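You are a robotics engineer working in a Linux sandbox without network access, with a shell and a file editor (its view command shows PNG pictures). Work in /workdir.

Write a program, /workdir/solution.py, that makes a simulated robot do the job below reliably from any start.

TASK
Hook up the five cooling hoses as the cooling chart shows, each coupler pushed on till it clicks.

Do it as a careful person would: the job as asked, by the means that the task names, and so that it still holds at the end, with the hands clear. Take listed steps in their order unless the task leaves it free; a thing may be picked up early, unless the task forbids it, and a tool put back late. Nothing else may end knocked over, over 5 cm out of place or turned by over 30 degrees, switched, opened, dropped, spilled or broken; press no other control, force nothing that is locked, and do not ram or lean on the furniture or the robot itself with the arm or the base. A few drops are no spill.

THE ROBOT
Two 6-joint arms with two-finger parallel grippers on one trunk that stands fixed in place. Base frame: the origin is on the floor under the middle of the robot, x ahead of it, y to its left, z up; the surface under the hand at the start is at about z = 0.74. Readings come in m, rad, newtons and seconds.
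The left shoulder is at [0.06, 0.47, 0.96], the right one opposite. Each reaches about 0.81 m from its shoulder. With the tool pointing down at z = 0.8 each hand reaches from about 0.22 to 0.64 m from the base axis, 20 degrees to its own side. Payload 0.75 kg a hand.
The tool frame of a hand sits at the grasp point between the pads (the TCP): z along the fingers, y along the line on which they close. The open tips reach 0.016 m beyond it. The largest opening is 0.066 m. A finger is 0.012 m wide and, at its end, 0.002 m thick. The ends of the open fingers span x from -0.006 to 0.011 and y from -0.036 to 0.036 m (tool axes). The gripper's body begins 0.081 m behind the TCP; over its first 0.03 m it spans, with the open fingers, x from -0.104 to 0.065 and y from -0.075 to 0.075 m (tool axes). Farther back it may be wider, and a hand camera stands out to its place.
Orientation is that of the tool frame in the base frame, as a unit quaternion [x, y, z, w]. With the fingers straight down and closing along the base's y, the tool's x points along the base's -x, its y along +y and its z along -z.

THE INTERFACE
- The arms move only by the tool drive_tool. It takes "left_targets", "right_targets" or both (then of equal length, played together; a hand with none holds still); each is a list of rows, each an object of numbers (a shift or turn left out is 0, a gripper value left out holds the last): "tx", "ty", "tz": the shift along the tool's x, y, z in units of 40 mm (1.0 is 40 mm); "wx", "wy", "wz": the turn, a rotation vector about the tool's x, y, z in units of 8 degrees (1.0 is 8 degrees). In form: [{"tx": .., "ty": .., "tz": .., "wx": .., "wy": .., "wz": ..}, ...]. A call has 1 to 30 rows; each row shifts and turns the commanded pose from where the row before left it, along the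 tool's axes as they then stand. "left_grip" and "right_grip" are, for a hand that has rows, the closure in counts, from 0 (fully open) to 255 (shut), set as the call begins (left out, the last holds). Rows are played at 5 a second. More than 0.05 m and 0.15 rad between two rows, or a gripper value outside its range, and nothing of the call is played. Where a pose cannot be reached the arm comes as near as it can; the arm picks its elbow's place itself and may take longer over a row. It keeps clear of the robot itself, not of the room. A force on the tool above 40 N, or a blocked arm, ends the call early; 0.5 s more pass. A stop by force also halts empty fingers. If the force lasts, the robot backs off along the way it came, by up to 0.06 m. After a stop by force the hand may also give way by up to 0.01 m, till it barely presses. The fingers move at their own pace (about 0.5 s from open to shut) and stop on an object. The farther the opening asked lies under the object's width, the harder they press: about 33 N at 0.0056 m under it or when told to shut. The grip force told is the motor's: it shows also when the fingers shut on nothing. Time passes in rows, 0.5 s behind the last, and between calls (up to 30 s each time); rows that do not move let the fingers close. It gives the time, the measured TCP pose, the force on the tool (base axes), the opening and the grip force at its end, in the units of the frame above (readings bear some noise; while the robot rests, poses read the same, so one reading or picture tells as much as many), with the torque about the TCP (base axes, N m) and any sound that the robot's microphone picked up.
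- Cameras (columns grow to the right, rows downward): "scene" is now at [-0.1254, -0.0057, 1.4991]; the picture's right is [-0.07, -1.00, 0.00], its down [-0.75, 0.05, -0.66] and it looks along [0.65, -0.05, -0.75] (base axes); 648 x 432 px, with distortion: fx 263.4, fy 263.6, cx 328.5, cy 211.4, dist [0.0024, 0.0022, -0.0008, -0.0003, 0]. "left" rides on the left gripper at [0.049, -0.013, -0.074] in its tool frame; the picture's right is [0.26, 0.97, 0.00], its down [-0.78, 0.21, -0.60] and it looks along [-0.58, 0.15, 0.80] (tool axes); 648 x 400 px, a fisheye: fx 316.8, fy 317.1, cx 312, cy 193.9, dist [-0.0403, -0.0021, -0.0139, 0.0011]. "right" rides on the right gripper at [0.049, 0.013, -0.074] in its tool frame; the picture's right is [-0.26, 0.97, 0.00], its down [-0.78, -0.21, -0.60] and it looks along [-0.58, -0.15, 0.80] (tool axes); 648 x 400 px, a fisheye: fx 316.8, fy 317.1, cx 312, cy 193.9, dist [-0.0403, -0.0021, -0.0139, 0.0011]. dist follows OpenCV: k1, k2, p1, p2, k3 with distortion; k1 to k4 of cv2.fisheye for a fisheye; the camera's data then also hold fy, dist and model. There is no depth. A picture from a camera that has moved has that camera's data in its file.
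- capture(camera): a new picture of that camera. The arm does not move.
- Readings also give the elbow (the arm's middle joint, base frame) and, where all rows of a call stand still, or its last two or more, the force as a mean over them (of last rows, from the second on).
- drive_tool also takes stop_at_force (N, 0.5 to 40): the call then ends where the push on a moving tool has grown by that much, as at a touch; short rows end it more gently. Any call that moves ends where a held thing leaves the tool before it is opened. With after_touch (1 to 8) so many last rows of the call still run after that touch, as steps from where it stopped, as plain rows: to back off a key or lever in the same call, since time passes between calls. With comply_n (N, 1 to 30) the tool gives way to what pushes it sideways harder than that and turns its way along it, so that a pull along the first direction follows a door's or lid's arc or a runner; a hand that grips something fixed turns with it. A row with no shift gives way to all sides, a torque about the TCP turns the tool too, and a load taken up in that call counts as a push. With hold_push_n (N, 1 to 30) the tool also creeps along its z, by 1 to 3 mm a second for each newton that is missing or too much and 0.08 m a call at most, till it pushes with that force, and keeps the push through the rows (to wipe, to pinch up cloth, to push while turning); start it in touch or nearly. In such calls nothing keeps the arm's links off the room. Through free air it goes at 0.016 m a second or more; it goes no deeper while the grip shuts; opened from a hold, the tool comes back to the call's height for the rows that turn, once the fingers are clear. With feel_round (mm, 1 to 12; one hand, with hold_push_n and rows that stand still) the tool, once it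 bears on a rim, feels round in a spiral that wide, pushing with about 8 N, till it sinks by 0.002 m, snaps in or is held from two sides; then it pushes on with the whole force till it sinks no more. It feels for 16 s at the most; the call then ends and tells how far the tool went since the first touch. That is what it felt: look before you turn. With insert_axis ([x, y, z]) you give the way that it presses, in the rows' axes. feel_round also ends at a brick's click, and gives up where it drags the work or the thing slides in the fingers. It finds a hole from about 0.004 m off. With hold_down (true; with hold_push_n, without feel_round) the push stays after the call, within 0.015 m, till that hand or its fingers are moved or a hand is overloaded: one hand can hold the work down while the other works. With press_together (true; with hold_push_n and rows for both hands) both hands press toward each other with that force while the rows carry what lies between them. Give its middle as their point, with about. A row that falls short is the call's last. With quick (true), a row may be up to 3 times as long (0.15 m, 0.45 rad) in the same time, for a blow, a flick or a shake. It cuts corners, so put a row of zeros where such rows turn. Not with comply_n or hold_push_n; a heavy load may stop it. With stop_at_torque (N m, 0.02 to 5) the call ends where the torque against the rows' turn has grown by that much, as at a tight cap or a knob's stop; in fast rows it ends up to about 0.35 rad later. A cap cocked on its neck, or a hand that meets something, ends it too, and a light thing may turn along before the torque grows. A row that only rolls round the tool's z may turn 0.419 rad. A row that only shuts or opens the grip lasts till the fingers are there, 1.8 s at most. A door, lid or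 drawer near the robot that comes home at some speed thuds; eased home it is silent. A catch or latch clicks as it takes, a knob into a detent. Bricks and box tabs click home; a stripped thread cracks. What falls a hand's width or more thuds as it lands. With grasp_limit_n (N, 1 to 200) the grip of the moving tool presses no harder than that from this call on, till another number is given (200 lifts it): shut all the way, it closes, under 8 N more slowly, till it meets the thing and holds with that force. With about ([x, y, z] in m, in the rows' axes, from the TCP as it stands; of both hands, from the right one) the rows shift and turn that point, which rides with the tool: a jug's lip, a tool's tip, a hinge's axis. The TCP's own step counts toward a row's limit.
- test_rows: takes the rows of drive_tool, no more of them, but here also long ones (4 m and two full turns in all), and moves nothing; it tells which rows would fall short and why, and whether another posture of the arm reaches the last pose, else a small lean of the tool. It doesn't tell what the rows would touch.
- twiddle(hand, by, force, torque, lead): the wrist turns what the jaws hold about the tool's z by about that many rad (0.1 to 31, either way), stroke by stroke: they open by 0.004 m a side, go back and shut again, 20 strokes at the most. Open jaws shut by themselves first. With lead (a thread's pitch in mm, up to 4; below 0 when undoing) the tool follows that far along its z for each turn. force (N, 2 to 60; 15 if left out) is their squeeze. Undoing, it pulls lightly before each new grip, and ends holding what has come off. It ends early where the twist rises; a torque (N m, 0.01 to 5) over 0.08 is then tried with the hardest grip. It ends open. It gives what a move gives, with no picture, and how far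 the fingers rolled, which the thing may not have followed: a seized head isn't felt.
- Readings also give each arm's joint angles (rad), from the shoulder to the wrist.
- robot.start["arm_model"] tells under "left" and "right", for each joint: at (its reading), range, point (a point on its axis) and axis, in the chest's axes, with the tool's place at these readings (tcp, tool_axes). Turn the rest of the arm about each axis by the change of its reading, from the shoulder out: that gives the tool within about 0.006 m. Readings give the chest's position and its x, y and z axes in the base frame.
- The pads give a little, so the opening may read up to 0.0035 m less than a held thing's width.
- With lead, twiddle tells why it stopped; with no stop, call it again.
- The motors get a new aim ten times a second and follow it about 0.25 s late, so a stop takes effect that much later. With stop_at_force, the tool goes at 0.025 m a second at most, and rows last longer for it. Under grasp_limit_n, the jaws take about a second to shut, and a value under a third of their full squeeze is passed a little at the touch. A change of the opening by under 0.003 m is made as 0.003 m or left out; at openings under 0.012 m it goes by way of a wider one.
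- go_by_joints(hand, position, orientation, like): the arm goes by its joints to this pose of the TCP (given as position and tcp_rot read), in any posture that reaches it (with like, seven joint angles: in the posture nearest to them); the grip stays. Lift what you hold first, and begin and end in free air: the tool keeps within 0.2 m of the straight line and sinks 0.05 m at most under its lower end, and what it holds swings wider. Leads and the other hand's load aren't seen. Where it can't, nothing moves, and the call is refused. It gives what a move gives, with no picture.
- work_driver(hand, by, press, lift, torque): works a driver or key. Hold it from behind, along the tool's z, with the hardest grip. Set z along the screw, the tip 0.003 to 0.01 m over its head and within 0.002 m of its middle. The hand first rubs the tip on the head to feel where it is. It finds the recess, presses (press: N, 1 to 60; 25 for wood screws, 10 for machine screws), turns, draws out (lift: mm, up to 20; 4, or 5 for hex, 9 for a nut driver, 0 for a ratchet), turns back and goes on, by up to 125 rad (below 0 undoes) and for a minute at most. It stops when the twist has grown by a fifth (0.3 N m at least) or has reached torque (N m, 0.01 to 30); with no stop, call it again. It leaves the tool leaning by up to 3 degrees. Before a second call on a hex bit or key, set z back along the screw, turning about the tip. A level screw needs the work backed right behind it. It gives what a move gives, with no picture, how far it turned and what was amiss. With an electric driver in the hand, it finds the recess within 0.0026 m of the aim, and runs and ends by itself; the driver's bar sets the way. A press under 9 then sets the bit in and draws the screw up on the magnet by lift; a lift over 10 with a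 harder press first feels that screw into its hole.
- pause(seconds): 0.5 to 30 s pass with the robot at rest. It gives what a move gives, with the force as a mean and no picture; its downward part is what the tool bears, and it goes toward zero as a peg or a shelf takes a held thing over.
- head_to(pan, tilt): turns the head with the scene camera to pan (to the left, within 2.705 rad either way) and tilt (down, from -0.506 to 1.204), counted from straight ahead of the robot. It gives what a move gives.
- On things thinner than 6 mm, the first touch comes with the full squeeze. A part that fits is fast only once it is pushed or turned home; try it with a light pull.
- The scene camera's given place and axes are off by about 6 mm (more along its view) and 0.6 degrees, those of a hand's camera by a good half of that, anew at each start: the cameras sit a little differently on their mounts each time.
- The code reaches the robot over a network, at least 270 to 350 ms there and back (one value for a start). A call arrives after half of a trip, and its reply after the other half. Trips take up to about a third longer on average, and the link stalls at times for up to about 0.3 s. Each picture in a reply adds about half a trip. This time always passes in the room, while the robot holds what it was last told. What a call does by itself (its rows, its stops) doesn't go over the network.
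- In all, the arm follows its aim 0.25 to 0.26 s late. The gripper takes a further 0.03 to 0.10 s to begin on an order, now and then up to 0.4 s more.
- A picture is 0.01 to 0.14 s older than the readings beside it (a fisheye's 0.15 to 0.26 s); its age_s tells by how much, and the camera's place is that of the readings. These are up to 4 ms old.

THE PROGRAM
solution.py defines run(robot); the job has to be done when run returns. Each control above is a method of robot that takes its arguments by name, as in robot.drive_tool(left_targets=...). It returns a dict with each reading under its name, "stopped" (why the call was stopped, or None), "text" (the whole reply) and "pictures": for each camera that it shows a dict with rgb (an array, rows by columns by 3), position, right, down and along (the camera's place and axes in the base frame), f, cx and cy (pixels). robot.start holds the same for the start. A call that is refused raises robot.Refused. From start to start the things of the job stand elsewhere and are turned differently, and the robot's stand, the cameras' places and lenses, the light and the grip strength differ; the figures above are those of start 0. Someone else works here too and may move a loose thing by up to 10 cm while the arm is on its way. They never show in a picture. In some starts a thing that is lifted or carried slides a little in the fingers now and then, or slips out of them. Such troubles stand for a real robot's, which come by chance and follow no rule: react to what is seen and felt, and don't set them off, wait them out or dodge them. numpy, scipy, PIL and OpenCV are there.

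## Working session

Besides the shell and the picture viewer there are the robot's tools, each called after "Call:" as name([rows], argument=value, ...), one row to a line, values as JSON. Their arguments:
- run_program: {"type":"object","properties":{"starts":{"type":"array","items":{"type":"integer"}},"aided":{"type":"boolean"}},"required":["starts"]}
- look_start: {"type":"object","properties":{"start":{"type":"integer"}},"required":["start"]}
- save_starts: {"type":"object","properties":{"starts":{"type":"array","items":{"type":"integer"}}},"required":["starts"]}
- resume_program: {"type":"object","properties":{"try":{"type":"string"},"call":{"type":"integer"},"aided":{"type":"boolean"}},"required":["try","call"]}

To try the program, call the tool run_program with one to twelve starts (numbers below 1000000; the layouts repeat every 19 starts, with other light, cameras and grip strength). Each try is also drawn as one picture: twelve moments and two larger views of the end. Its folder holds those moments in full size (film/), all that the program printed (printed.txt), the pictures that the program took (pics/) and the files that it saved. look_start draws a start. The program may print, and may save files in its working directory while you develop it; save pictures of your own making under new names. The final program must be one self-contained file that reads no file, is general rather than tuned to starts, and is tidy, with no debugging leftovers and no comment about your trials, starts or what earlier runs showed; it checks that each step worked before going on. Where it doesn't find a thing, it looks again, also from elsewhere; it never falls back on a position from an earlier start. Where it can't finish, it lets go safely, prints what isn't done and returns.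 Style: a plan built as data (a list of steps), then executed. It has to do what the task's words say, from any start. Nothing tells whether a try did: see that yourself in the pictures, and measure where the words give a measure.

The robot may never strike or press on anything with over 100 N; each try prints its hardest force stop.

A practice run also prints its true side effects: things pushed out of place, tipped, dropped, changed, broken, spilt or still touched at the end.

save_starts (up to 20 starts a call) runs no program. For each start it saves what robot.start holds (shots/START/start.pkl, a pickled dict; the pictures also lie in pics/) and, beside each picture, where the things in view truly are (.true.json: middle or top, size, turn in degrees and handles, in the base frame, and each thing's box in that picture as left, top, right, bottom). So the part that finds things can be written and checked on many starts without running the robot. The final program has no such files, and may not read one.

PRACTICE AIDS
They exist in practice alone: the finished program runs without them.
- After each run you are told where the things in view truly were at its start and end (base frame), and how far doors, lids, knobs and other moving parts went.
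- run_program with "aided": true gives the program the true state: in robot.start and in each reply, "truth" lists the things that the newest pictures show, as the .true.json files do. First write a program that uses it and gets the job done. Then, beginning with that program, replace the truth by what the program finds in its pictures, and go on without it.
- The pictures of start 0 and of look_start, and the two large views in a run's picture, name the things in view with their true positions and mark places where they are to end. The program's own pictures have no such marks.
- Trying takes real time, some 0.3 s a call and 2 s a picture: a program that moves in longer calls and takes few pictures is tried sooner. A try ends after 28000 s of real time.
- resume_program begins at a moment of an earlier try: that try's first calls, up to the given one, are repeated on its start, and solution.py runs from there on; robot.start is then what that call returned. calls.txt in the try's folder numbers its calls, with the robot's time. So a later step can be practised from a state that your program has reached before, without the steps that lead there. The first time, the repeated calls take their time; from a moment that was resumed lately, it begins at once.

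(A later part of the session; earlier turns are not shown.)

```bash
cd /workdir && cat src/a_core.py src/d_models.py
```

```text
"""Hooks up the five cooling hoses as the cooling chart shows."""
import functools
import itertools
from dataclasses import dataclass, replace

import cv2
import numpy as np
from scipy.ndimage import map_coordinates
from scipy.optimize import linear_sum_assignment
from scipy.spatial.transform import Rotation

X, Y, Z = np.eye(3)
TABLE = 0.74
SIDES = {"left": 1, "right": -1}


# ------------------------------------------------------------------ geometry

def turn(vector):
    """The rotation matrix of a rotation vector."""
    return cv2.Rodrigues(np.asarray(vector, float))[0]


def turn_of(matrix):
    return Rotation.from_matrix(matrix).as_rotvec()


def unit(v):
    return v / np.linalg.norm(v, axis=-1, keepdims=True)


def wrap(angle):
    return (angle + np.pi) % (2 * np.pi) - np.pi


def heading(v):
    return np.arctan2(v[..., 1], v[..., 0])


def frame(yaw, rise=0.0, roll=0.0):
    """Axes of a thing whose x has this yaw and rise and that is rolled about its x."""
    return turn(yaw * Z) @ turn(-rise * Y) @ turn(roll * X)


def leaning(pitch):
    """Tool axes with the fingers down, closing along y, and their tips swung forward by pitch."""
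    return turn(-pitch * Y) @ np.diag([-1.0, 1.0, -1.0])


class Camera:
    """A lens at a place; its axes are right, down and along."""

    def __init__(self, picture, place=None, axes=None):
        self.picture = picture
        if place is None:
            place = np.array(picture["position"], float)
            axes = np.array([picture[k] for k in ("right", "down", "along")], float).T
            axes = Rotation.from_matrix(axes).as_matrix()
        self.place, self.axes = place, axes
        self.f = np.array([picture["f"], picture.get("fy", picture["f"])])
        self.centre = np.array([picture["cx"], picture["cy"]])
        self.k = np.array(picture.get("dist", np.zeros(5)))
        self.fisheye = picture.get("model") == "fisheye"

    def at(self, place, axes):
        return Camera(self.picture, place, axes)

    def within(self, place, axes):
        """The camera as it stands in the frame that has this place and these axes."""
        return self.at((self.place - place) @ axes, axes.T @ self.axes)

    def carried(self, place, axes):
        """The camera, given in a frame, when that frame has this place and these axes."""
        return self.at(place + axes @ self.place, axes @ self.axes)

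    def _bend(self, t):
        k, t2 = self.k, t * t
        return 1 + t2 * (k[0] + t2 * (k[1] + t2 * (k[2] + t2 * k[3])))

    def _distort(self, x, y):
        k, r2 = self.k, x * x + y * y
        g = r2 * (k[0] + r2 * (k[1] + r2 * k[4]))
        return np.stack([x * g + 2 * k[2] * x * y + k[3] * (r2 + 2 * x * x),
                         y * g + 2 * k[3] * x * y + k[2] * (r2 + 2 * y * y)], -1)

    def pixel(self, points):
        q = (np.asarray(points, float) - self.place) @ self.axes
        if self.fisheye:
            r = np.hypot(q[..., 0], q[..., 1]) + 1e-12
            t = np.arctan2(r, q[..., 2])
            m = q[..., :2] * (t * self._bend(np.minimum(t, 1.2)) / r)[..., None]
        else:
            m = q[..., :2] / q[..., 2:]
            m = m + self._distort(m[..., 0], m[..., 1])
        return m * self.f + self.centre

    def ray(self, pixels):
        m = (np.asarray(pixels, float) - self.centre) / self.f
        if self.fisheye:
            t = d = np.linalg.norm(m, axis=-1, keepdims=True) + 1e-12
            for _ in range(8):
                t = d / self._bend(np.minimum(t, 1.2))
            v = np.concatenate([m * np.sin(t) / d, np.cos(t)], -1)
        else:
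            v = m
            for _ in range(5):
                v = m - self._distort(v[..., 0], v[..., 1])
            v = unit(np.concatenate([v, np.ones_like(v[..., :1])], -1))
        return v @ self.axes.T

    def on_level(self, pixels, z):
        v = self.ray(pixels)
        return self.place + v * (z - self.place[2]) / v[..., 2:]


def sample(image, pixels):
    """The image's values at a grid of pixels, interpolated."""
    p = np.asarray(pixels, np.float32)
    return cv2.remap(image, p[..., 0], p[..., 1], cv2.INTER_LINEAR)


def blur(image, sigma):
    return cv2.GaussianBlur(image, (0, 0), sigma)


def ramp(value, low, high):
    return np.clip((value - low) / (high - low), 0, 1)


# ------------------------------------------------------------ shapes (metres)

def finger_parts(gap):
    """The fingers in the tool frame."""
    blade = np.array([[0.0095, 0, 0.016], [-0.0003, 0, 0.016], [0.0095, 0.002, 0.016], [-0.0003, 0.002, 0.016],
                      [0.0218, 0.007, -0.045], [0.0218, 0.0285, -0.045],
                      [-0.0277, 0.0076, -0.06], [-0.0277, 0.0285, -0.06]])
    bulge = prism(0.01, 0.0261, 0.0123)[:, [1, 0, 2]] + [0.0163, 0, -0.0506]
    return [((v + Y * gap / 2) * [1, k, 1], BLACK) for k in (1, -1) for v in (bulge, blade)]


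def palm_parts(gap):
    return [(box([-0.035, 0.022], [k * (gap / 2 + 0.007), k * 0.075], [-0.075, -0.055]), BLACK) for k in (1, -1)]


def mount_of(view, nominal, gap):
    """Where the hand's camera truly sits in the tool frame, from the outline of the fingers."""
    def camera_of(x):
        return nominal.at(nominal.place + x[:3], nominal.axes @ turn(x[3:]))

    def outline_of(eye):
        edge = outline(finger_parts(gap), eye, nominal.axes[:, 2], 0.02)
        return [a[edge[0][:, 2] > -0.052] for a in edge]

    fits = [fit(view, camera_of, outline_of, np.r_[nominal.axes[:, 2] * d, 0, 0, 0], np.zeros(6),
                known(*[0.004] * 3, *[0.004] * 3), (30, 20, 12, 8, 5, 3, 3)) for d in (-0.007, 0, 0.007)]
    best = max(fits, key=Fit.share)
    return camera_of(best.x), best.share()


# A coupler's frame is at its middle, with x toward its mouth.
MOUTH, TAIL = 0.022, -0.022
HOSE_LENGTH = 0.40


def coupler_parts(colour):
    return [(prism(-0.034, TAIL, 0.0043), colour), (prism(TAIL, -0.0085, 0.0062), None),
            (prism(-0.0085, 0.006, 0.0109, sides=6, phase=np.pi / 2), BRASS), (prism(0.006, 0.0103, 0.0097), colour),
            (np.vstack([prism(0.0103, 0.0211, 0.0098), prism(0.0211, MOUTH, 0.0098, 0.0089)]), BRASS)]


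def fit_coupler(view, guess, spreads, reaches=WIDE_SEARCH[1:], starts=((0, 0),)):
    """Refines a coupler's pose. The spreads are for its shift along its own axes, its yaw and its rise."""
    parts, eye = coupler_parts(guess.colour), view.camera

    def moved(x):
        return Coupler(guess.colour, guess.place + frame(guess.yaw, guess.rise) @ x[:3],
                       guess.yaw + x[3], rise=guess.rise + x[4], roll=guess.roll + x[5])

    def camera_of(x):
        coupler = moved(x)
        return eye.within(coupler.place, coupler.axes)

    def outline_of(place):
        order = sorted(parts, key=lambda part: abs(part[0][:, 0].mean() - place[0]))
        edge = outline(order, place, -place, 0.008)
        return [a[edge[0][:, 0] > -0.0335] for a in edge]

    best = max((fit(view, camera_of, outline_of, [along, 0, 0, 0, rise, roll], [0, 0, 0, 0, 0, roll],
                    known(*spreads, 0.5), reaches)
                for along, rise in starts for roll in (0, np.pi / 6)), key=Fit.share)
    found = moved(best.x)
    found.score = best.support.sum() / max(len(best.support), 60)
    return found


def colour_along(view, rows):
    """The hose colour that shows best along one of these rows of points."""
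    blue, red = (np.median(view.at(view.camera.pixel(rows), kind)[0], axis=1).max() for kind in (BLUE, RED))
    return BLACK if max(blue, red) < 0.2 else BLUE if blue > red else RED


def hose_colour(view, coupler):
    """The colour of the hose just behind a coupler."""
    return colour_along(view, [[coupler.point(along) for along in np.arange(-0.034, -0.026, 0.001)]])


def ring_colour(view, coupler):
    """The colour of a coupler's ring."""
    facing = heading(((view.camera.place - coupler.place) @ coupler.axes)[1:]) + np.linspace(-0.7, 0.7, 7)
    arc = 0.0097 * np.c_[np.cos(facing), np.sin(facing)] @ coupler.axes[:, 1:].T
    return colour_along(view, [coupler.point(along) + arc for along in np.arange(0.006, 0.0105, 0.001)])


# The rig's frame is on the table under the middle of the mould's face, with x into the mould.
PORTS = dict(zip("AB123456CD", 0.05 * np.array([5.5, 4.5, 2.5, 1.5, 0.5, -0.5, -1.5, -2.5, -4.5, -5.5])))
PORT_HEIGHT, NIPPLE_TIP, SEATED = 0.045, -0.0219, -0.0302
BODIES = [(box([0, 0.05], [0.1956, 0.3044], [0.0069, 0.0705]), BLUE),
          (box([0, 0.05], [-0.3044, -0.1956], [0.0069, 0.0705]), RED),
          (box([0, 0.13], [-0.154, 0.154], [0, 0.09]), None)]
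FRONTS = [(box([-0.0022], [-0.15, 0.15], [0.072, 0.089]), WHITE), (box([0.0002], [-0.175, 0.175], [0, 0.0173]), BLACK)]


def nipple_parts(port):
    at = (0, PORTS[port], PORT_HEIGHT)
    head = np.vstack([prism(NIPPLE_TIP, -0.019, 0.0034, 0.0043, at=at), prism(-0.019, -0.0162, 0.0043, at=at)])
    return [(prism(NIPPLE_TIP, NIPPLE_TIP + 1e-4, 0.0026, at=at), BLACK), (head, BRASS),
            (prism(-0.0162, -0.0085, 0.0038, at=at), BRASS),
            (prism(-0.0085, -0.001, 0.009, sides=6, phase=np.pi / 2, at=at), BRASS)]


def seated_parts(port, colour):
    at = (0, PORTS[port], PORT_HEIGHT)
    return [(prism(SEATED + x0, SEATED + x1, radius, sides=12, at=at), kind) for x0, x1, radius, kind in (
        (-0.04, -0.0085, 0.0062, None), (-0.0085, 0.006, 0.0102, BRASS), (0.006, 0.0103, 0.0097, colour),
        (0.0103, MOUTH, 0.0098, BRASS))] + nipple_parts(port)[-1:]


class Rig:
    """The mould between its supply and return blocks."""

    def __init__(self, place, yaw):
        self.place, self.yaw, self.axes = np.array(place), yaw, frame(yaw)
        self.clicked = {}   # port: colour of the coupler that has clicked onto it
        self.taken = {}     # the same for those that were still there at the last look

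    def point(self, local):
        return self.place + np.asarray(local) @ self.axes.T

    def port(self, name, along=0.0):
        return self.point([along, PORTS[name], PORT_HEIGHT])

    def local(self, points):
        return (points - self.place) @ self.axes

    def seen_by(self, camera):
        return camera.within(self.place, self.axes)

    def outline(self, eye, spacing=0.012):
        """The rig's visible edges from a place in its own frame; the long ones are thinned out."""
        aside = {p: abs(y - eye[1]) for p, y in PORTS.items()}
        small = [part for p in sorted(aside, key=aside.get) if aside[p] < 2 * abs(eye[0])
                 for part in (seated_parts(p, self.taken[p]) if p in self.taken else nipple_parts(p))]
        bodies = sorted(BODIES, key=lambda part: abs(part[0][:, 1].mean() - eye[1]))
        edge = outline(small + FRONTS + bodies, eye, X, spacing)
        points, _, kinds, owner = edge
        keep = ((owner < len(small)) | (np.arange(len(owner)) % 3 == 0)) & ~((kinds == WHITE) & (points[:, 2] > 0.085))
        return [a[keep] for a in edge]

    def recount(self, view):
        """Finds which of the couplers that have clicked show on their ports: a brass hexagon, then a bare ferrule."""
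        def brass(port, along):
            patch = box([-0.002, 0, 0.002], [-0.005, 0, 0.005], [0]) @ self.axes.T
            return view.at(view.camera.pixel(self.port(port, SEATED + along) + patch), BRASS)[0].mean()

        self.taken = {port: colour for port, colour in self.clicked.items()
                      if brass(port, -0.002) - brass(port, -0.014) > 0.1}

    def hide_in(self, view):
        whole = [(box([-0.002, 0.14], [-0.178, 0.178], [0, 0.0165]), None)]
        for port, y in PORTS.items():
            front, radius = (SEATED - 0.012, 0.012) if port in self.taken else (NIPPLE_TIP, 0.009)
            whole.append((prism(front, 0, radius, sides=8, at=(0, y, PORT_HEIGHT)), None))
        view.hide(self.seen_by(view.camera), whole + BODIES, 1)


def fit_hand(view, rig, place, covariance):
    """How a hand at place has to be shifted and turned so that its camera shows the rig as the view does."""
    eye = view.camera

    def camera_of(x):
        twist = turn(x[3:])
        return rig.seen_by(eye.at(place + x[:3] + twist @ (eye.place - place), twist @ eye.axes))

    points, ahead, kinds, _ = rig.outline(rig.local(eye.place), 0.03)
    spread, swing = np.sqrt(np.diag(covariance)).reshape(2, 3).max(1).clip([0.003, 0.015])
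    steps = np.linspace(-2.2 * spread, 2.2 * spread, 15)
    shifts = np.array(list(itertools.product(steps[1::3], steps, steps[2:-2])))
    guesses = []
    for roll in (-swing, 0, swing):
        moved = (shifts @ rig.axes)[:, None]
        score = contrast(view, camera_of(np.r_[0, 0, 0, roll, 0, 0]), points - moved, ahead - moved, kinds, 4)
        guesses.append(np.r_[shifts[score.argmax()], roll, 0, 0])
    return max((fit(view, camera_of, rig.outline, guess, np.zeros(6), np.linalg.inv(covariance), WIDE_SEARCH)
                for guess in [np.zeros(6)] + guesses), key=Fit.share)
```

```bash
cd /workdir && cat src/g_hand.py src/c_fit.py
```

```text
# --------------------------------------------------------------------- hands

OPEN, AJAR, NARROW, SLIT, SHUT = 0, 120, 148, 170, 255      # openings of about 66, 35, 28, 22 and 0 mm
PADS = np.array([0.0045, 0, 0.011])     # where the pads take hold, in the tool frame
GRIP_AT = -0.0195                       # on the ferrule, so that the fingers can push on the hexagon's back
LASTING = 9.0                           # N; the hardest push that is kept up from one call to the next
WAIST_TORQUE = 8.8                      # N m; the arm counts as blocked a little over this
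# How far the readings' error (m, rad) changes from one posture to another, and on a short way.
FAR_DRIFT, NEAR_DRIFT = np.array([0.003, 0.0025, 0.002, 0.014, 0.016, 0.014]), np.repeat([0.0015, 0.007], 3)


class Trouble(Exception):
    """A step did not work."""


class Grasp:
    """A coupler in the fingers. Its pose is given in the tool's frame with the tool's pitch taken out."""

    def __init__(self, coupler, pitch):
        self.pitch = pitch
        place = leaning(pitch) @ PADS - frame(0, coupler.rise)[:, 0] * GRIP_AT
        self.coupler = Coupler(coupler.colour, place, 0.0, rise=coupler.rise)

    def tool(self, place, axes):
        """The tool pose that gives the coupler this place and these axes."""
        level = axes @ frame(self.coupler.yaw, self.coupler.rise).T
        return place - level @ self.coupler.place, level @ leaning(self.pitch)

    def load(self, place, axes):
        """The coupler's place and axes at a tool pose."""
        level = axes @ leaning(self.pitch).T
        return place + level @ self.coupler.place, level @ self.coupler.axes


class Hand:
    """An arm with its gripper and camera.

    Poses are (place, axes) as the tool truly stands among the things; shift and twist lead from the
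    readings to these. The soft joints are commanded past their goals by their sag and friction.
    """

    def __init__(self, robot, side):
        self.robot, self.side, self.arm = robot, side, Arm(robot.start, side)
        self.shift, self.twist = np.zeros(3), np.eye(3)
        self.covariance = np.diag(np.repeat([0.013, 0.05], 3) ** 2)     # of shift and twist
        self.way = np.zeros(6)          # the way that each joint went last
        self.trim = np.zeros(3)         # added to goals, against what the model of the joints leaves out
        self.closure, self.sounds, self.parked, self.grasp = 0, "", False, None
        self.read(robot.start)
        self.aim, self.goal = self.reading, self.q
        self.mount = Camera(robot.start["pictures"][side]).within(*self.reading)

    def read(self, reply):
        self.q = np.array(reply[self.side + "_joint angles"])[JOINTS] * self.arm.mirror
        self.reading, self.gap = self.arm.pose(self.q), reply[self.side + "_finger_gap"]
        self.sounds += str(reply.get("heard") or "")

    @property
    def pose(self):
        return self.reading[0] + self.shift, self.twist @ self.reading[1]

    @property
    def load(self):
        return self.grasp.load(*self.pose)

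    def as_read(self, pose):
        return pose[0] - self.shift, self.twist.T @ pose[1]

    def angles(self, pose):
        return self.arm.angles(*self.as_read((pose[0] + self.trim, pose[1])))

    def strain(self, poses):
        return self.arm.strain([self.as_read(pose) for pose in poses])

    def drive(self, commands):
        """Plays commanded joint angles as rows. Tells whether they ran to their end."""
        poses = [self.aim]
        for q in commands:
            poses += between(poses[-1], self.arm.pose(q), 0.045, 0.14)
        rows = [dict(zip(("tx", "ty", "tz", "wx", "wy", "wz"),
                         map(float, [*a[1].T @ (b[0] - a[0]) / 0.04, *turn_of(a[1].T @ b[1]) / np.radians(8)])))
                for a, b in zip(poses, poses[1:])]
        self.aim, self.parked = poses[-1], False
        for first in range(0, len(rows), 30):
            reply = self.robot.drive_tool(**{f"{self.side}_targets": rows[first:first + 30],
                                             f"{self.side}_grip": self.closure})
            self.read(reply)
            if reply["stopped"]:
                self.aim, self.goal = self.slack(), self.q
                return False
        return True

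    def slack(self):
        """The commanded pose at which the arm would stay where it is."""
        return self.arm.pose(self.q - self.arm.play(self.q)[0])

    def command(self, q):
        """The command that takes the joints on to these angles."""
        moved = np.abs(q - self.goal) > 0.001
        self.way, self.goal = np.where(moved, np.sign(q - self.goal), self.way), np.where(moved, q, self.goal)
        sag, friction = self.arm.play(q)
        return q - sag + self.way * friction

    def route(self, poses, step):
        """Joint angles that lead through the poses: the tool goes straight while its joints turn evenly."""
        goals, here, q = [], self.arm.pose(self.goal)[0], self.goal
        for pose in poses:
            there, goal = pose[0] + self.trim - self.shift, self.angles(pose)
            count = int(max(np.linalg.norm(there - here) / step, np.abs(goal - q).max() / (5 * step))) + 1
            goals += [self.arm.angles(here + (there - here) * t, self.arm.pose(q + (goal - q) * t)[1])
                      for t in np.arange(1, count + 1) / count]
            here, q = there, goal
        return goals

    def move(self, *poses, step=0.025, learn=0.0):
        """Goes through the poses; the trim takes up the share learn of the miss at the last one."""
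        ran = self.drive([self.command(q) for q in self.route(poses, step)])
        miss = poses[-1][0] - self.pose[0]
        if self.grasp and not (ran and self.holds()):
            raise Trouble("the coupler slipped or caught on something")
        if not ran or np.linalg.norm(miss) > 0.035:
            raise Trouble(f"the {self.side} hand was held up")
        self.trim = np.clip(self.trim + learn * miss, -0.015, 0.015)

    def sink(self, pose):
        """Goes slowly down to a pose. Tells whether it got there without landing on something."""
        self.move(pose, step=0.005)
        return self.pose[0][2] < pose[0][2] + 0.003

    def press(self, pose, force):
        """Holds the tool at a pose and bears on the held coupler with a force. Tells whether no overload ended that.

        What the waist can't give of it comes from a push along the arm, whose side part the nipple takes.
        A hard push is eased before the call ends, since an overload between two calls would go unreported.
        """
        q, (place, _) = self.angles(pose), self.load
        jacobian = self.arm.jacobian(q)
        lever = self.twist.T @ (place + 0.015 * self.load[1][:, 0] - self.pose[0])

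        def torques(f):
            return jacobian.T @ np.r_[self.twist.T @ f, np.cross(lever, self.twist.T @ f)]

        def bearing(f):
            waist = torques(f)[0]
            beyond = waist - np.clip(waist, -WAIST_TORQUE, WAIST_TORQUE)
            return q - sag + self.way * friction + torques(f - Y * beyond / torques(Y)[0]) / STIFFNESS

        sag, friction = self.arm.play(q)
        self.way, self.goal = np.sign(np.linalg.solve(jacobian, np.r_[force, 0, 0, 0])), q
        commands = list(np.linspace(self.arm.angles(*self.aim), bearing(force), 4)[1:])
        if np.linalg.norm(force) > LASTING + 0.5:
            commands += [bearing(force)] * 4 + list(np.linspace(bearing(force), bearing(LASTING * unit(force)), 4))
        return self.drive(commands)

    def grip(self, closure):
        self.closure = closure
        self.drive([self.arm.angles(*self.aim)] * 2)

    def holds(self):
        """Whether the shut fingers stand on a ferrule and on nothing else."""
        return 0.0095 < self.gap < 0.012

    def jump(self, place, axes):
        """Goes through free air to a pose as read."""
        q = self.arm.angles(place, axes)
        try:
            self.read(self.robot.go_by_joints(hand=self.side, position=place.tolist(),
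                                              orientation=Rotation.from_matrix(axes).as_quat().tolist(),
                                              like=np.insert(q * self.arm.mirror, 2, 0.0).tolist()))
            self.aim = place, axes
        except self.robot.Refused:
            self.drive(np.linspace(self.q, q, 15)[1:])
        self.goal, self.trim, self.parked = self.q, np.zeros(3), False

    def park(self):
        """Rises and goes where it is out of the way of the other hand and of the scene camera."""
        if self.parked:
            return
        place, axes = self.reading
        if place[2] < TABLE + 0.14:
            raised = self.arm.angles(np.r_[place[:2], TABLE + 0.18], axes)
            self.drive(np.linspace(self.q, np.r_[raised[:3], self.q[3:]], 6)[1:])
        self.jump(np.array([0.3, 0.5 * SIDES[self.side], TABLE + 0.31]), leaning(0))
        self.parked = True

    def look(self):
        view = View(self.robot.capture(camera=self.side)["pictures"][self.side])
        view.hide(self.mount, finger_parts(self.gap) + palm_parts(self.gap))
        view.camera = view.camera.at(self.mount.place, self.mount.axes).carried(*self.pose)
        return view

    def find_mount(self):
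        """Finds where the camera truly sits, looking at the fingers against the table."""
        for side, height in ((0.42, 0.16), (0.47, 0.12), (0.3, 0.2)):
            self.jump(np.array([0.45, side * SIDES[self.side], TABLE + height]), leaning(0.17))
            self.grip(AJAR)
            view = View(self.robot.capture(camera=self.side)["pictures"][self.side])
            mount, share = mount_of(view, self.mount, self.gap)
            if share > 0.6:
                self.mount = mount
                return
        raise Trouble(f"the {self.side} camera doesn't show its fingers")

    def sight(self, view, rig, drift):
        """Corrects the pose by a view of the rig. Tells whether the rig was recognised."""
        self.covariance = self.covariance + np.diag(drift ** 2)
        found = fit_hand(view, rig, self.pose[0], self.covariance)
        if found.share() < 0.45:
            return False
        self.shift, self.twist = self.shift + found.x[:3], turn(found.x[3:]) @ self.twist
        self.covariance = np.linalg.inv(found.information)
        return True

    def see_held(self, view):
        """Finds how the coupler sits in the fingers and hides it in the view. Tells whether it was found."""
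        eye, held = view.camera, self.grasp.coupler
        view.camera = eye.within(*self.pose).carried(np.zeros(3), leaning(self.grasp.pitch))
        found = fit_coupler(view, held, (0.003, 0.0006, 0.003, 0.02, 0.12), starts=((0, 0), (0, -0.15), (0, 0.15)))
        if found.score > 0.45:
            self.grasp.coupler = found
        if hose_colour(view, self.grasp.coupler) != held.colour:
            raise Trouble("the hose in the hand has another colour")
        view.camera = eye
        place, axes = self.load
        view.hide(eye, [(place + corners @ axes.T, None) for corners, _ in coupler_parts(None)])
        return found.score > 0.45


# ------------------------------------------------- fitting solids to pictures

BRASS, BLUE, RED, BLACK, WHITE = range(5)
COLOURS = (BLUE, RED, BLACK)
WIDE_SEARCH = (16, 12, 8, 5, 3, 3)      # how many pixels off an edge is looked for, round by round


class View:
    """A picture, split into one channel for each colour that matters."""

    def __init__(self, picture):
        self.camera = Camera(picture)
        rgb = blur(np.asarray(picture["rgb"], np.float32), 0.6)
        top, low = rgb.max(2), rgb.min(2)
        grey = (top - low < 0.2 * top) & (top > 0.55 * np.percentile(top, 97))
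        white = np.median(rgb[grey], axis=0) if grey.sum() > 100 else np.full(3, 180.0)
        self.rgb = rgb = (rgb / white).astype(np.float32)
        r, g, b = np.moveaxis(rgb, 2, 0)
        total = r + g + b + 0.15
        light = np.log(rgb.max(2) + 0.12) / 1.3
        self.channels = np.stack([np.clip((np.minimum(r, g) - b) / total / 0.27, 0, 1),
                                  np.clip((b - r) / total / 0.45, 0, 1),
                                  np.clip(((r - g) / total - 0.15) / 0.4, 0, 1),
                                  -light, light], -1).astype(np.float32)
        self.clear = np.ones(top.shape, np.float32)
        if self.camera.fisheye:
            v, u = np.indices(top.shape)
            self.clear[np.hypot(u - self.camera.centre[0], v - self.camera.centre[1]) > 0.96 * self.camera.f[0]] = 0

    def hide(self, camera, parts, margin=3):
        """Marks the pixels that these solids cover as telling nothing."""
        for corners, _ in parts:
            rim = corners[hull(corners, camera.place, corners.mean(0) - camera.place)[0]]
            rim = np.linspace(rim, np.roll(rim, -1, 0), 8, endpoint=False, axis=1).reshape(-1, 3)
            rim = np.round(camera.pixel(rim)).astype(np.int32)
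            cv2.fillPoly(self.clear, [rim], 0)
            cv2.polylines(self.clear, [rim], True, 0, 2 * margin + 1)

    def at(self, pixels, kinds):
        """Each pixel's value in its own channel, and whether it can be seen."""
        u, v = pixels[..., 0], pixels[..., 1]
        kinds = np.broadcast_to(kinds, u.shape)
        return (map_coordinates(self.channels, [v, u, kinds], order=1, mode="nearest"),
                map_coordinates(self.clear, [v, u], order=0))

    def edges(self, pixels, outward, kinds, reach):
        """Looks along the normals for the place where each colour ends."""
        s = np.arange(-reach - 1.5, reach + 1.6, 0.5)
        grid = pixels[:, None] + outward[:, None] * s[:, None]
        value, clear = self.at(grid, kinds[:, None])
        colour = sample(self.rgb, grid)
        drop = (value[:, :-6] - value[:, 6:]) * clear[:, :-6] * clear[:, 6:]
        steep = np.linalg.norm(colour[:, 2:-4] - colour[:, 4:-2], axis=-1)
        score = np.maximum(drop, 0) ** 2 * steep ** 0.7
        s = s[3:-3]
        row = np.arange(len(pixels))
        best = np.clip(np.argmax(score * np.exp(-(s / reach) ** 2), 1), 1, len(s) - 2)
        a, b, c = (score[row, best + i] for i in (-1, 0, 1))
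        peak = (b >= a) & (b >= c)
        offset = s[best] + 0.25 * (a - c) / np.minimum(a - 2 * b + c, -1e-9) * peak
        return offset, ramp(drop[row, best], 0.06, 0.25) * peak, clear[:, len(s) // 2 + 3]


def prism(x0, x1, r0, r1=None, sides=20, phase=0.0, at=(0, 0, 0)):
    a = phase + np.arange(sides) * 2 * np.pi / sides
    return np.vstack([np.c_[np.full(sides, x), r * np.cos(a), r * np.sin(a)]
                      for x, r in ((x0, r0), (x1, r1 or r0))]) + at


def box(xs, ys, zs):
    return np.array(list(itertools.product(xs, ys, zs)))


def flatten(points, eye, toward):
    """Where points appear from eye on a plane across toward."""
    w = unit(np.asarray(toward, float))
    u = unit(np.cross(w, np.eye(3)[np.argmin(np.abs(w))]))
    d = points - eye
    return np.stack([d @ u, d @ np.cross(w, u)], -1) / np.maximum(d @ w, 1e-4)[..., None]


def hull(corners, eye, toward):
    flat = flatten(corners, eye, toward)
    order = cv2.convexHull((flat * 1000).astype(np.float32), returnPoints=False).ravel()
    return order, flat[order]


def outline(parts, eye, toward, spacing):
    """Points on the visible outlines of convex solids that are listed from near to far.

    Gives for each point its place, a second one along the outline, its colour and its solid.
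    """
    rims = [hull(corners, eye, toward) for corners, _ in parts]
    found = []
    for i, ((corners, kind), (order, _)) in enumerate(zip(parts, rims)):
        if kind is None:
            continue
        rim = corners[np.r_[order, order[0]]]
        run = np.r_[0, np.cumsum(np.linalg.norm(np.diff(unit(rim - eye), axis=0), axis=1) + 1e-9)]
        marks = np.linspace(0, run[-1], 2 * max(8, int(run[-1] / spacing)) + 1)[1::2]
        k = np.searchsorted(run, marks) - 1
        along = rim[k + 1] - rim[k]
        points = rim[k] + along * ((marks - run[k]) / np.diff(run)[k])[:, None]
        found.append((points, points + 1e-4 * unit(along), np.full(len(k), kind), np.full(len(k), i)))
    points, ahead, kinds, owner = map(np.concatenate, zip(*found))
    flat, shown = flatten(points, eye, toward), np.ones(len(points), bool)
    for i, ((_, kind), (_, rim)) in enumerate(zip(parts, rims)):
        side = unit(np.roll(rim, -1, 0) - rim)
        d = flat[:, None] - rim
        inside = (side[:, 0] * d[..., 1] - side[:, 1] * d[..., 0]).min(1) > -0.003
        shown &= ~(inside & ((owner > i) | ((owner < i) & (kinds == kind))))
    return points[shown], ahead[shown], kinds[shown], owner[shown]


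def normals(camera, points, ahead):
    pixels = camera.pixel(points)
    t = unit(camera.pixel(ahead) - pixels)
    return pixels, np.stack([t[..., 1], -t[..., 0]], -1)


@dataclass
class Fit:
    x: np.ndarray            # the parameters
    information: np.ndarray  # their inverse covariance
    support: np.ndarray      # for each outline point in view, how well the picture bears it out
    owner: np.ndarray        # and the solid that it belongs to

    def share(self, solids=None):
        s = self.support if solids is None else self.support[np.isin(self.owner, solids)]
        return s.sum() / max(len(s), 8)


def fit(view, camera_of, outline_of, x, mean, information, reaches, noise=1.5):
    """Moves a model till its outline lies on the picture's edges.

    camera_of(x) is the camera in the model's frame; mean and information are what is known of x.
    """
    x = np.array(x, float)
    for reach in reaches:
        camera = camera_of(x)
        points, ahead, kinds, owner = outline_of(camera.place)
        pixels, outward = normals(camera, points, ahead)
        offset, strength, clear = view.edges(pixels, outward, kinds, reach)
        slope = np.stack([((camera_of(x + 1e-5 * e).pixel(points) - pixels) * outward).sum(1) / 1e-5
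                          for e in np.eye(len(x))], 1)
        step, width = np.zeros(len(x)), 0.3 + 0.25 * reach
        for _ in range(6):
            agree = strength / (1 + ((offset - slope @ step) / width) ** 2) ** 2
            weighted = slope.T * agree / max(noise, width) ** 2
            total = weighted @ slope + information
            step = np.linalg.solve(total, weighted @ offset + information @ (mean - x))
        x = x + step
    support = strength / (1 + ((offset - slope @ step) / 1.5) ** 4)
    return Fit(x, total, support[clear > 0], owner[clear > 0])


def known(*spreads):
    return np.diag(1 / np.square(spreads))


def contrast(view, camera, points, ahead, kinds, gap):
    """For each of many placings of an outline, how much more of its colour it has inside than outside."""
    pixels, outward = normals(camera, points, ahead)
    (inner, a), (outer, b) = (view.at(pixels + outward * gap * s, kinds) for s in (-1, 1))
    return (np.clip(inner - outer, -0.6, 0.6) * a * b).mean(-1)
```

```bash
cd /workdir && cat src/h_moves.py
```

```text
# ------------------------------------------------------------- choosing moves

PITCHES = np.radians([20, 25, 15, 30, 10, 40, 0])    # at the first, the fingers bear flat on the hexagon
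ROLLS = np.radians([0, 10, 20, 30])
TOUCH = NIPPLE_TIP - MOUTH      # where a coupler's middle is when its mouth reaches the nipple
CARRY = TABLE + 0.08            # a coupler at this height passes over those that are plugged in
DETOUR = 4.0                    # the cost of taking hold once more
SPARES = (-0.51, -0.45, -0.39, -0.29, -0.19, -0.12, -0.06, 0, 0.06, 0.12, 0.19, 0.29, 0.39, 0.45, 0.51)
TABLE_SIDE, STAND_FRONT, STAND_TOP = 0.64, 0.18, 0.84
GRIPPER = np.vstack([box([0, 0.01], [-0.015, 0, 0.015], [0.016]), box([-0.014, 0.016], [-0.028, 0, 0.028], [-0.02]),
                     box([-0.028, 0.029], [-0.04, 0, 0.04], [-0.05]),
                     box([0.03, 0.072], [-0.04, 0.04], [-0.09, -0.056]),
                     box([-0.104, -0.02, 0.065], [-0.075, 0, 0.075], [-0.081])])


def grasp_poses(coupler, pitch):
    """The tool poses for a far look, a near look and the grasp."""
    level = frame(coupler.yaw)
    axes = level @ leaning(pitch)
    place = coupler.point(GRIP_AT) - axes @ PADS
    return [(place + level @ offset, axes) for offset in ([-0.03, 0, 0.06], [-0.01, 0, 0.028], [0, 0, 0])]


def by_front(coupler):
    """A stand-in for a coupler; its grasp poses take the real one by its front."""
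    return Coupler(coupler.colour, np.r_[coupler.point(0.01 - GRIP_AT)[:2], LYING], coupler.yaw)


def failed_at(failures, coupler):
    """The hands and pitches that have failed to take a coupler from this one's place."""
    return [(hand, pitch) for hand, place, pitch in failures
            if not isinstance(place, str) and np.linalg.norm(place[:2] - coupler.place[:2]) < 0.015]


def port_places(rig, port):
    """A coupler's places for a far look, for a near look and on the nipple."""
    far = np.r_[rig.port(port, TOUCH - 0.045)[:2], CARRY]
    return far, rig.port(port, TOUCH - 0.02) - 0.007 * Z, rig.port(port, SEATED)


def port_roll(hand, grasp, rig, port):
    """The least strain of plugging in at a port, and the roll about the nipple that gives it."""
    return min((hand.strain([grasp.tool(place, rig.axes @ frame(0, 0, roll)) for place in port_places(rig, port)])
                + 3 * roll ** 2, roll) for roll in -SIDES[hand.side] * ROLLS)


def hanging(hand, grasp, spot):
    """The least strain, and the held coupler's place and axes, to hang the hose's other end just over a spot."""
    yaw, options = 0.8 * heading(spot - hand.arm.shoulder), []
    for rise in np.radians([55, 68, 40]) - grasp.pitch + grasp.coupler.rise:
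        place = np.r_[spot[:2], TABLE + 0.39 + 0.052 * rise] + frame(yaw)[:, 0] * (0.098 - 0.045 * rise)
        poses = [grasp.tool(place + up * Z, frame(yaw, rise)) for up in (0.07, -0.05)]
        unease = abs(hand.arm.stretch(*poses[0]) - 0.85)
        options.append((unease, hand.strain(poses) + 0.1 * len(options), place, frame(yaw, rise)))
    return min(options, key=lambda option: (option[1], option[0]))[1:]


def bow(colour, a, b, reach):
    """A hose that leaves two couplers straight and bends round between them."""
    t = np.linspace(0, 1, 50)[:, None]
    path = ((1 - t) ** 3 * a.point(TAIL) + 3 * t * (1 - t) ** 2 * a.point(-reach)
            + 3 * t * t * (1 - t) * b.point(-reach) + t ** 3 * b.point(TAIL))
    path[:, 2] = TABLE + 0.005 + (path[:, 2] - TABLE - 0.005) * np.abs(2 * t[:, 0] - 1)
    return Hose(colour, [a, b], path)


def hanging_end(put, side, width=0.105):
    """How the far end of a hose comes to lie when it is let down so far to one side of the end that is put down."""
    return Coupler(put.colour, put.place + frame(put.yaw) @ [-0.04, side * width, 0], put.yaw + side * 3 * width)


def span(entry):
    return PORTS[entry[1]] - PORTS[entry[2]]


def cramping(entry, other):
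    """From 0 to 1, how little room the hose of another entry leaves between this entry's ports."""
    inside = [PORTS[port] for port in other[1:] if PORTS[entry[2]] < PORTS[port] < PORTS[entry[1]]]
    return ramp(np.diff(sorted(inside + [PORTS[port] for port in entry[1:]])).max(), 0.2, 0.1) if inside else 0.0


def touching(hose, other):
    return ramp(np.linalg.norm(hose.points()[:, None, :2] - other.points()[:, :2], axis=-1).min(), 0.04, 0.01)


def crowding(coupler, points, slack=0.0):
    """How much things are in the fingers' way at a coupler; slack is how far off it may yet come to lie."""
    x, y, _ = ((points - coupler.point(GRIP_AT)) @ frame(coupler.yaw)).T
    height, front = points[:, 2] - TABLE, 0.045 if slack else 0.014
    room = np.max([np.abs(y) - 0.016 - 0.35 * height, x - front, -x - 0.014 - 0.8 * height], axis=0).min(initial=1)
    return 6 * ramp(room - 0.0045, 0.008 + slack, -0.008) ** 2


def least_costs(options, ends, carry, hinder, conflict):
    """For each way that the hoses can lie, the least cost of moving them all to ends, one at a time.

    Hose i can lie at the places options[i]. Taking it by its end e from place p to place d costs carry[e, p, d],
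    and for each other hose at a place q, hinder[e, p, q] and conflict[d, q] more.
    """
    grid = np.ix_(*options)
    costs, before = np.where(sum(~ends[at] for at in grid), np.inf, 0).astype(np.float32), None
    while not np.array_equal(costs, before):
        before = costs
        for i, at in enumerate(grid):
            others = grid[:i] + grid[i + 1:]
            then = costs + sum(conflict[at, other] for other in others)
            for e in (0, 1):
                ways = (carry[e, at, d] + then.take([k], i) for k, d in enumerate(options[i]))
                onward = functools.reduce(np.minimum, ways)
                costs = np.minimum(costs, onward + sum(hinder[e, at, other] for other in others))
    return costs


@dataclass
class Move:
    """What one hand does with one coupler, as a list of (step, arguments)."""
    cost: float = np.inf
    hand: Hand = None
    steps: tuple = ()


def cheapest(moves):
    return min([Move(), *moves], key=lambda move: move.cost)


class Planner:
    """Chooses the next move for the hoses as they lie.

    A hose is lifted by one end till it hangs free, and let down in front of its ports with that end going onto
    the first one; then its other end is plugged in. Loose hoses that it would cover are first laid aside, and
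    one that is out of the right hand's reach is laid where that hand gets at it.
    """

    def __init__(self, job, view):
        self.rig, self.chart, self.hands = job.rig, job.chart, job.hands
        self.failures, self.shifts, self.hemmed = job.failures, job.shifts, job.hemmed
        self.rig.hide_in(view)
        self.table = TableMap(view, (0.14, self.rig.place[1] - TABLE_SIDE), self.rig.place[:2] + [0.1, TABLE_SIDE])
        under_rig = self.rig.local(self.table.grid)
        self.table.maps[(under_rig[..., 0] > -0.008) & (np.abs(under_rig[..., 1]) < 0.31)] = 0
        self.hoses = find_hoses(self.table, view.camera, self.rig, self.chart, job.sightings)
        self.ways = list(itertools.product(self.hands, PITCHES))
        self.plugs = {(*way, port): self.plugging(*way, port) for way in self.ways for port in PORTS}

    def lying(self, back, across, yaw=0.0):
        return Coupler(BRASS, self.rig.point([-back, across, LYING - TABLE]), self.rig.yaw + yaw)

    def resting(self, port, side, back, width):
        """How the free end of a hose that is on a port lies at ease, so far back and so far to one side."""
        return self.lying(back, PORTS[port] + side * width, side * (0.35 + 6 * (back - 0.11) + 2.5 * (width - 0.1)))

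    def obstacles(self, hoses):
        seated = [self.rig.port(port, along) for port in self.rig.taken for along in (-0.05, -0.04, -0.03, -0.02)]
        return np.vstack([np.zeros((0, 3))] + [hose.points() for hose in hoses] + seated)

    def reach(self, hand, coupler, pitch):
        """The cost of having the fingers at a lying coupler; infinite if the gripper would meet rig or stand."""
        poses = grasp_poses(coupler, pitch)
        points = np.vstack([place + GRIPPER @ axes.T for place, axes in poses])
        x, y, z = self.rig.local(points).T
        on_rig = (np.abs(y) < 0.315) & (((x > -0.026) & (z > 0.03) & (z < 0.06)) | ((x > -0.006) & (z < 0.1)))
        on_stand = (points[:, 0] < STAND_FRONT + 0.015) & (points[:, 2] < STAND_TOP + 0.015)
        return np.inf if (on_rig | on_stand).any() else hand.strain(poses) + 2 * (pitch - PITCHES[0]) ** 2

    def picking(self, hand, hose, coupler, pitch):
        """The cost of taking a coupler as it lies, leaving other hoses out of account."""
        failed = failed_at(self.failures, coupler)
        mistrust = len(failed) ** 2 + 2 * failed.count((hand, pitch))
        return self.reach(hand, coupler, pitch) + crowding(coupler, hose.without(coupler).points()) + mistrust

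    def plugging(self, hand, pitch, port):
        lever, off_flat = abs(self.rig.port(port)[1] - hand.arm.shoulder[1]), abs(np.degrees(pitch - PITCHES[0]))
        if lever > 0.53 or off_flat > 11:
            return np.inf
        failed = sum(who is hand and isinstance(what, str) and what == port for who, what, _ in self.failures)
        strain = port_roll(hand, Grasp(self.lying(0, 0), pitch), self.rig, port)[0]
        return strain + 9 * ramp(lever, 0.45, 0.52) ** 2 + 0.025 * off_flat ** 2 + 1.5 * failed

    def onward(self, spot, port):
        """The cost of taking a coupler from a spot where it is yet to be laid to a port."""
        return min((self.plugs[hand, pitch, port] + self.reach(hand, spot, pitch) for hand in self.hands
                    for pitch in PITCHES[:3] if self.plugs[hand, pitch, port] < np.inf), default=np.inf)

    def finish(self, hose, port):
        """Takes the free end of a hose that is plugged in to its port, or to where another grasp can."""
        coupler, first = hose.loose[0], hose.ports[0]
        others = self.obstacles(other for other in self.hoses if other is not hose)
        picks = [(self.picking(hand, hose, coupler, pitch), hand, pitch) for hand, pitch in self.ways]
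        moves = [Move(cost + self.plugs[hand, pitch, port], hand, (("pick", coupler, pitch), ("plug", port)))
                 for cost, hand, pitch in picks if hose.doubt < 0.2]
        detour = DETOUR * (1 + self.shifts.count(len(self.rig.taken)))
        if cheapest(moves).cost < detour:
            return cheapest(moves)
        for back, width in itertools.product((0.09, 0.12, 0.15), np.arange(0.09, 0.25, 0.025)):
            spot = self.resting(first, np.sign(PORTS[port] - PORTS[first]), back, width)
            if np.linalg.norm(spot.place - coupler.place) > 0.02:
                then = detour + crowding(spot, others, 0.008) + self.onward(spot, port) + 2 * abs(width - 0.12)
                moves += [Move(cost + then + self.reach(hand, spot, pitch), hand,
                               (("pick", coupler, pitch), ("put_down", spot)))
                          for cost, hand, pitch in picks if cost + then < np.inf]
        return cheapest(moves)

    def taking(self, hose, side, fixed):
        """For each hand and pitch, the cost and steps of lifting a hose by the end from which it bends to this side."""
        coupler = hose.end(side)
        cost = crowding(coupler, fixed, self.slack(hose)) + 2 * DETOUR * (hose.opens(coupler) != side)
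        return [(cost + self.picking(hand, hose, coupler, pitch), (("pick", coupler, pitch), ("lift", hose)))
                for hand, pitch in self.ways]

    def laying(self, hose, side, fixed):
        """Likewise, of making a lifted hose lie as this one does."""
        x, y, _ = self.rig.local(hose.end(side).place)
        put = self.lying(-x - 0.02, y + side * 0.007)
        free = hanging_end(put, side)
        cost = crowding(put, fixed, 0.008) + 4 * max(abs(y) - 0.45, 0)
        return [(cost + self.reach(hand, put, pitch) + hanging(hand, Grasp(put, pitch), free.place)[0],
                 (("let_down", free, np.r_[put.place[:2], CARRY]), ("put_down", put))) for hand, pitch in self.ways]

    def starting(self, entry, side, fixed):
        """Likewise, of letting a lifted hose down before an entry's ports and plugging the held end in."""
        first, second = entry[1:][::-side]
        spots, options = [], []
        for back, width in itertools.product((0.07, 0.095), np.arange(0.08, min(span(entry) + 0.035, 0.21), 0.02)):
            likely, worse = (self.resting(first, side, back + 0.05 + d, 0.065 + 0.43 * width - d) for d in (0, 0.015))
            onward = np.mean([min(self.onward(spot, second), 3 * DETOUR) for spot in (likely, worse)])
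            spots.append((crowding(likely, fixed, 0.02) + onward + 2 * abs(width - 0.12),
                          hanging_end(self.lying(back, PORTS[first]), side, width)))
        for hand, pitch in self.ways:
            plug = self.plugs[hand, pitch, first]
            cost, spot = min([(plug + cost + hanging(hand, Grasp(spot, pitch), spot.place)[0], spot)
                              for cost, spot in spots if plug < np.inf], key=lambda way: way[0], default=(np.inf, None))
            options.append((cost, (("let_down", spot, port_places(self.rig, first)[0]), ("plug", first))))
        return options

    def slack(self, hose):
        return 0.0 if hose in self.hoses else 0.015

    def spare(self, across):
        """A hose as it would lie if laid aside there."""
        back = np.clip(self.rig.place[0] - 0.41, 0.09, 0.145)
        return bow(BRASS, *[self.lying(back, across + side * 0.052, side * 0.2) for side in (1, -1)], 0.25)

    def connected(self, entry):
        """The hose of a chart entry as it will hang."""
        ends = [Coupler(entry[0], self.rig.port(port, SEATED), self.rig.yaw) for port in entry[1:]]
        return bow(entry[0], *ends, 0.28 - 0.25 * span(entry))

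    def buried(self, hose, other):
        """From 0 to 1, how surely a loose hose lies under another one if both are there."""
        if other in self.hoses:
            return lies_under(self.table, hose, other) if hose in self.hoses else 0.0
        return touching(hose, other) * (1.0 if hose in self.hoses else 0.5)

    def covering(self, entry, hose):
        """From 0 to 1, how far a hose reaches into the U that a chart entry's hose will form."""
        x, y, _ = self.rig.local(hose.points()).T
        half = span(entry) / 2
        bend = SEATED + TAIL - (HOSE_LENGTH - np.pi * half) / 2
        clear = np.hypot(np.maximum(bend - x, 0), y - PORTS[entry[2]] - half).min() - half
        return ramp(clear - 2 * self.slack(hose), 0.02, -0.015)

    def begin(self):
        """The first move of the cheapest way to hook up the hoses that are on no port yet."""
        entries, loose = [entry for entry in self.chart if not set(entry[1:]) & set(self.rig.taken)], []
        for hose in sorted(self.hoses, key=lambda hose: -len(hose.loose)):
            wanted = sum(entry[0] == hose.colour for entry in entries)
            if not hose.ports and sum(other.colour == hose.colour for other in loose) < wanted:
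                loose.append(hose)
        if not loose:
            return Move()
        fixed = self.obstacles(hose for hose in self.hoses if hose not in loose)
        spares = [self.spare(across) for across in SPARES]
        places = loose + spares + [self.connected(entry) for entry in entries]
        first_spare, first_end = len(loose), len(loose + spares)
        never = [(np.inf, ())] * len(self.ways)
        leave = [[self.taking(hose, side, fixed) for hose in loose + spares] + [never] * len(entries)
                 for side in (-1, 1)]
        arrive = [[never] * len(loose) + [self.laying(hose, side, fixed) for hose in spares]
                  + [self.starting(entry, side, fixed) for entry in entries] for side in (-1, 1)]
        leaving, arriving = (np.array([[[cost for cost, _ in ways] for ways in row] for row in table], np.float32)
                             for table in (leave, arrive))
        carry = leaving[:, :, None] + arriving[:, None]
        carry[:, :, first_spare:first_end] += DETOUR + max(len(self.shifts) - 5, 0)

        hinder = np.array([[[crowding(hose.end(side), other.points(), self.slack(hose)) for other in places]
                            for hose in places] for side in (-1, 1)], np.float32)
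        conflict = hinder.mean(0)
        for (p, hose), (q, other) in itertools.permutations(enumerate(loose + spares), 2):
            hinder[:, p, q] += 5 * self.buried(hose, other)
            conflict[p, q] += 1.5 * touching(hose, other)
        for p, entry in enumerate(entries, first_end):
            conflict[p] = ([3 * DETOUR * self.covering(entry, hose) for hose in loose + spares]
                           + [4.5 * cramping(entry, other) for other in entries])
        np.fill_diagonal(conflict, np.inf)

        options = [[i] + [p for p in range(first_spare, len(places)) if places[p].colour in (BRASS, hose.colour)]
                   for i, hose in enumerate(loose)]
        costs = least_costs(options, np.arange(len(places)) >= first_end, carry.min(-1), hinder, conflict)
        moves = []
        for i, e in itertools.product(range(len(loose)), (0, 1)):
            others = np.delete(np.arange(len(loose)), i)
            for k, p in enumerate(options[i]):
                w, then = carry[e, i, p].argmin(), costs[tuple(k * (j == i) for j in range(len(loose)))]
                moves.append(Move(carry[e, i, p, w] + hinder[e, i, others].sum() + conflict[p, others].sum() + then,
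                                  self.ways[w][0], leave[e][i][w][1] + arrive[e][p][w][1]))
        return cheapest(moves)

    def freeing(self, coupler):
        """Shifts a coupler whose ferrule is hemmed in to where the fingers get at it."""
        def parts(hose):
            ends = [c for c in hose.loose if np.linalg.norm(c.place[:2] - coupler.place[:2]) < 0.018]
            return hose.without(ends[0]) if ends else hose

        others, moves = self.obstacles(map(parts, self.hoses)), []
        for way in np.radians([0, 35, -35, 70, -70, 110, -110]):
            spot = replace(coupler, place=coupler.place + 0.035 * frame(coupler.yaw + way)[:, 0])
            moves += [Move(crowding(spot, others, 0.008) + 0.3 * abs(way)
                           + sum(self.reach(hand, c, pitch) for c in (coupler, by_front(coupler), by_front(spot))),
                           hand, (("shift", coupler, pitch, spot.place - coupler.place),)) for hand, pitch in self.ways]
        return cheapest(moves)

    def next_move(self):
        """The best move toward the chart: a hemmed-in coupler comes first, then a hose that is on one port."""
        if self.hemmed and (move := self.freeing(self.hemmed)).hand:
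            return move
        waiting = {port: other for _, a, b in self.chart for port, other in ((a, b), (b, a))
                   if port in self.rig.taken and other not in self.rig.taken}
        if not waiting:
            return self.begin()
        return cheapest(self.finish(hose, waiting[hose.ports[0]]) for hose in self.hoses if hose.ports and hose.loose)
```

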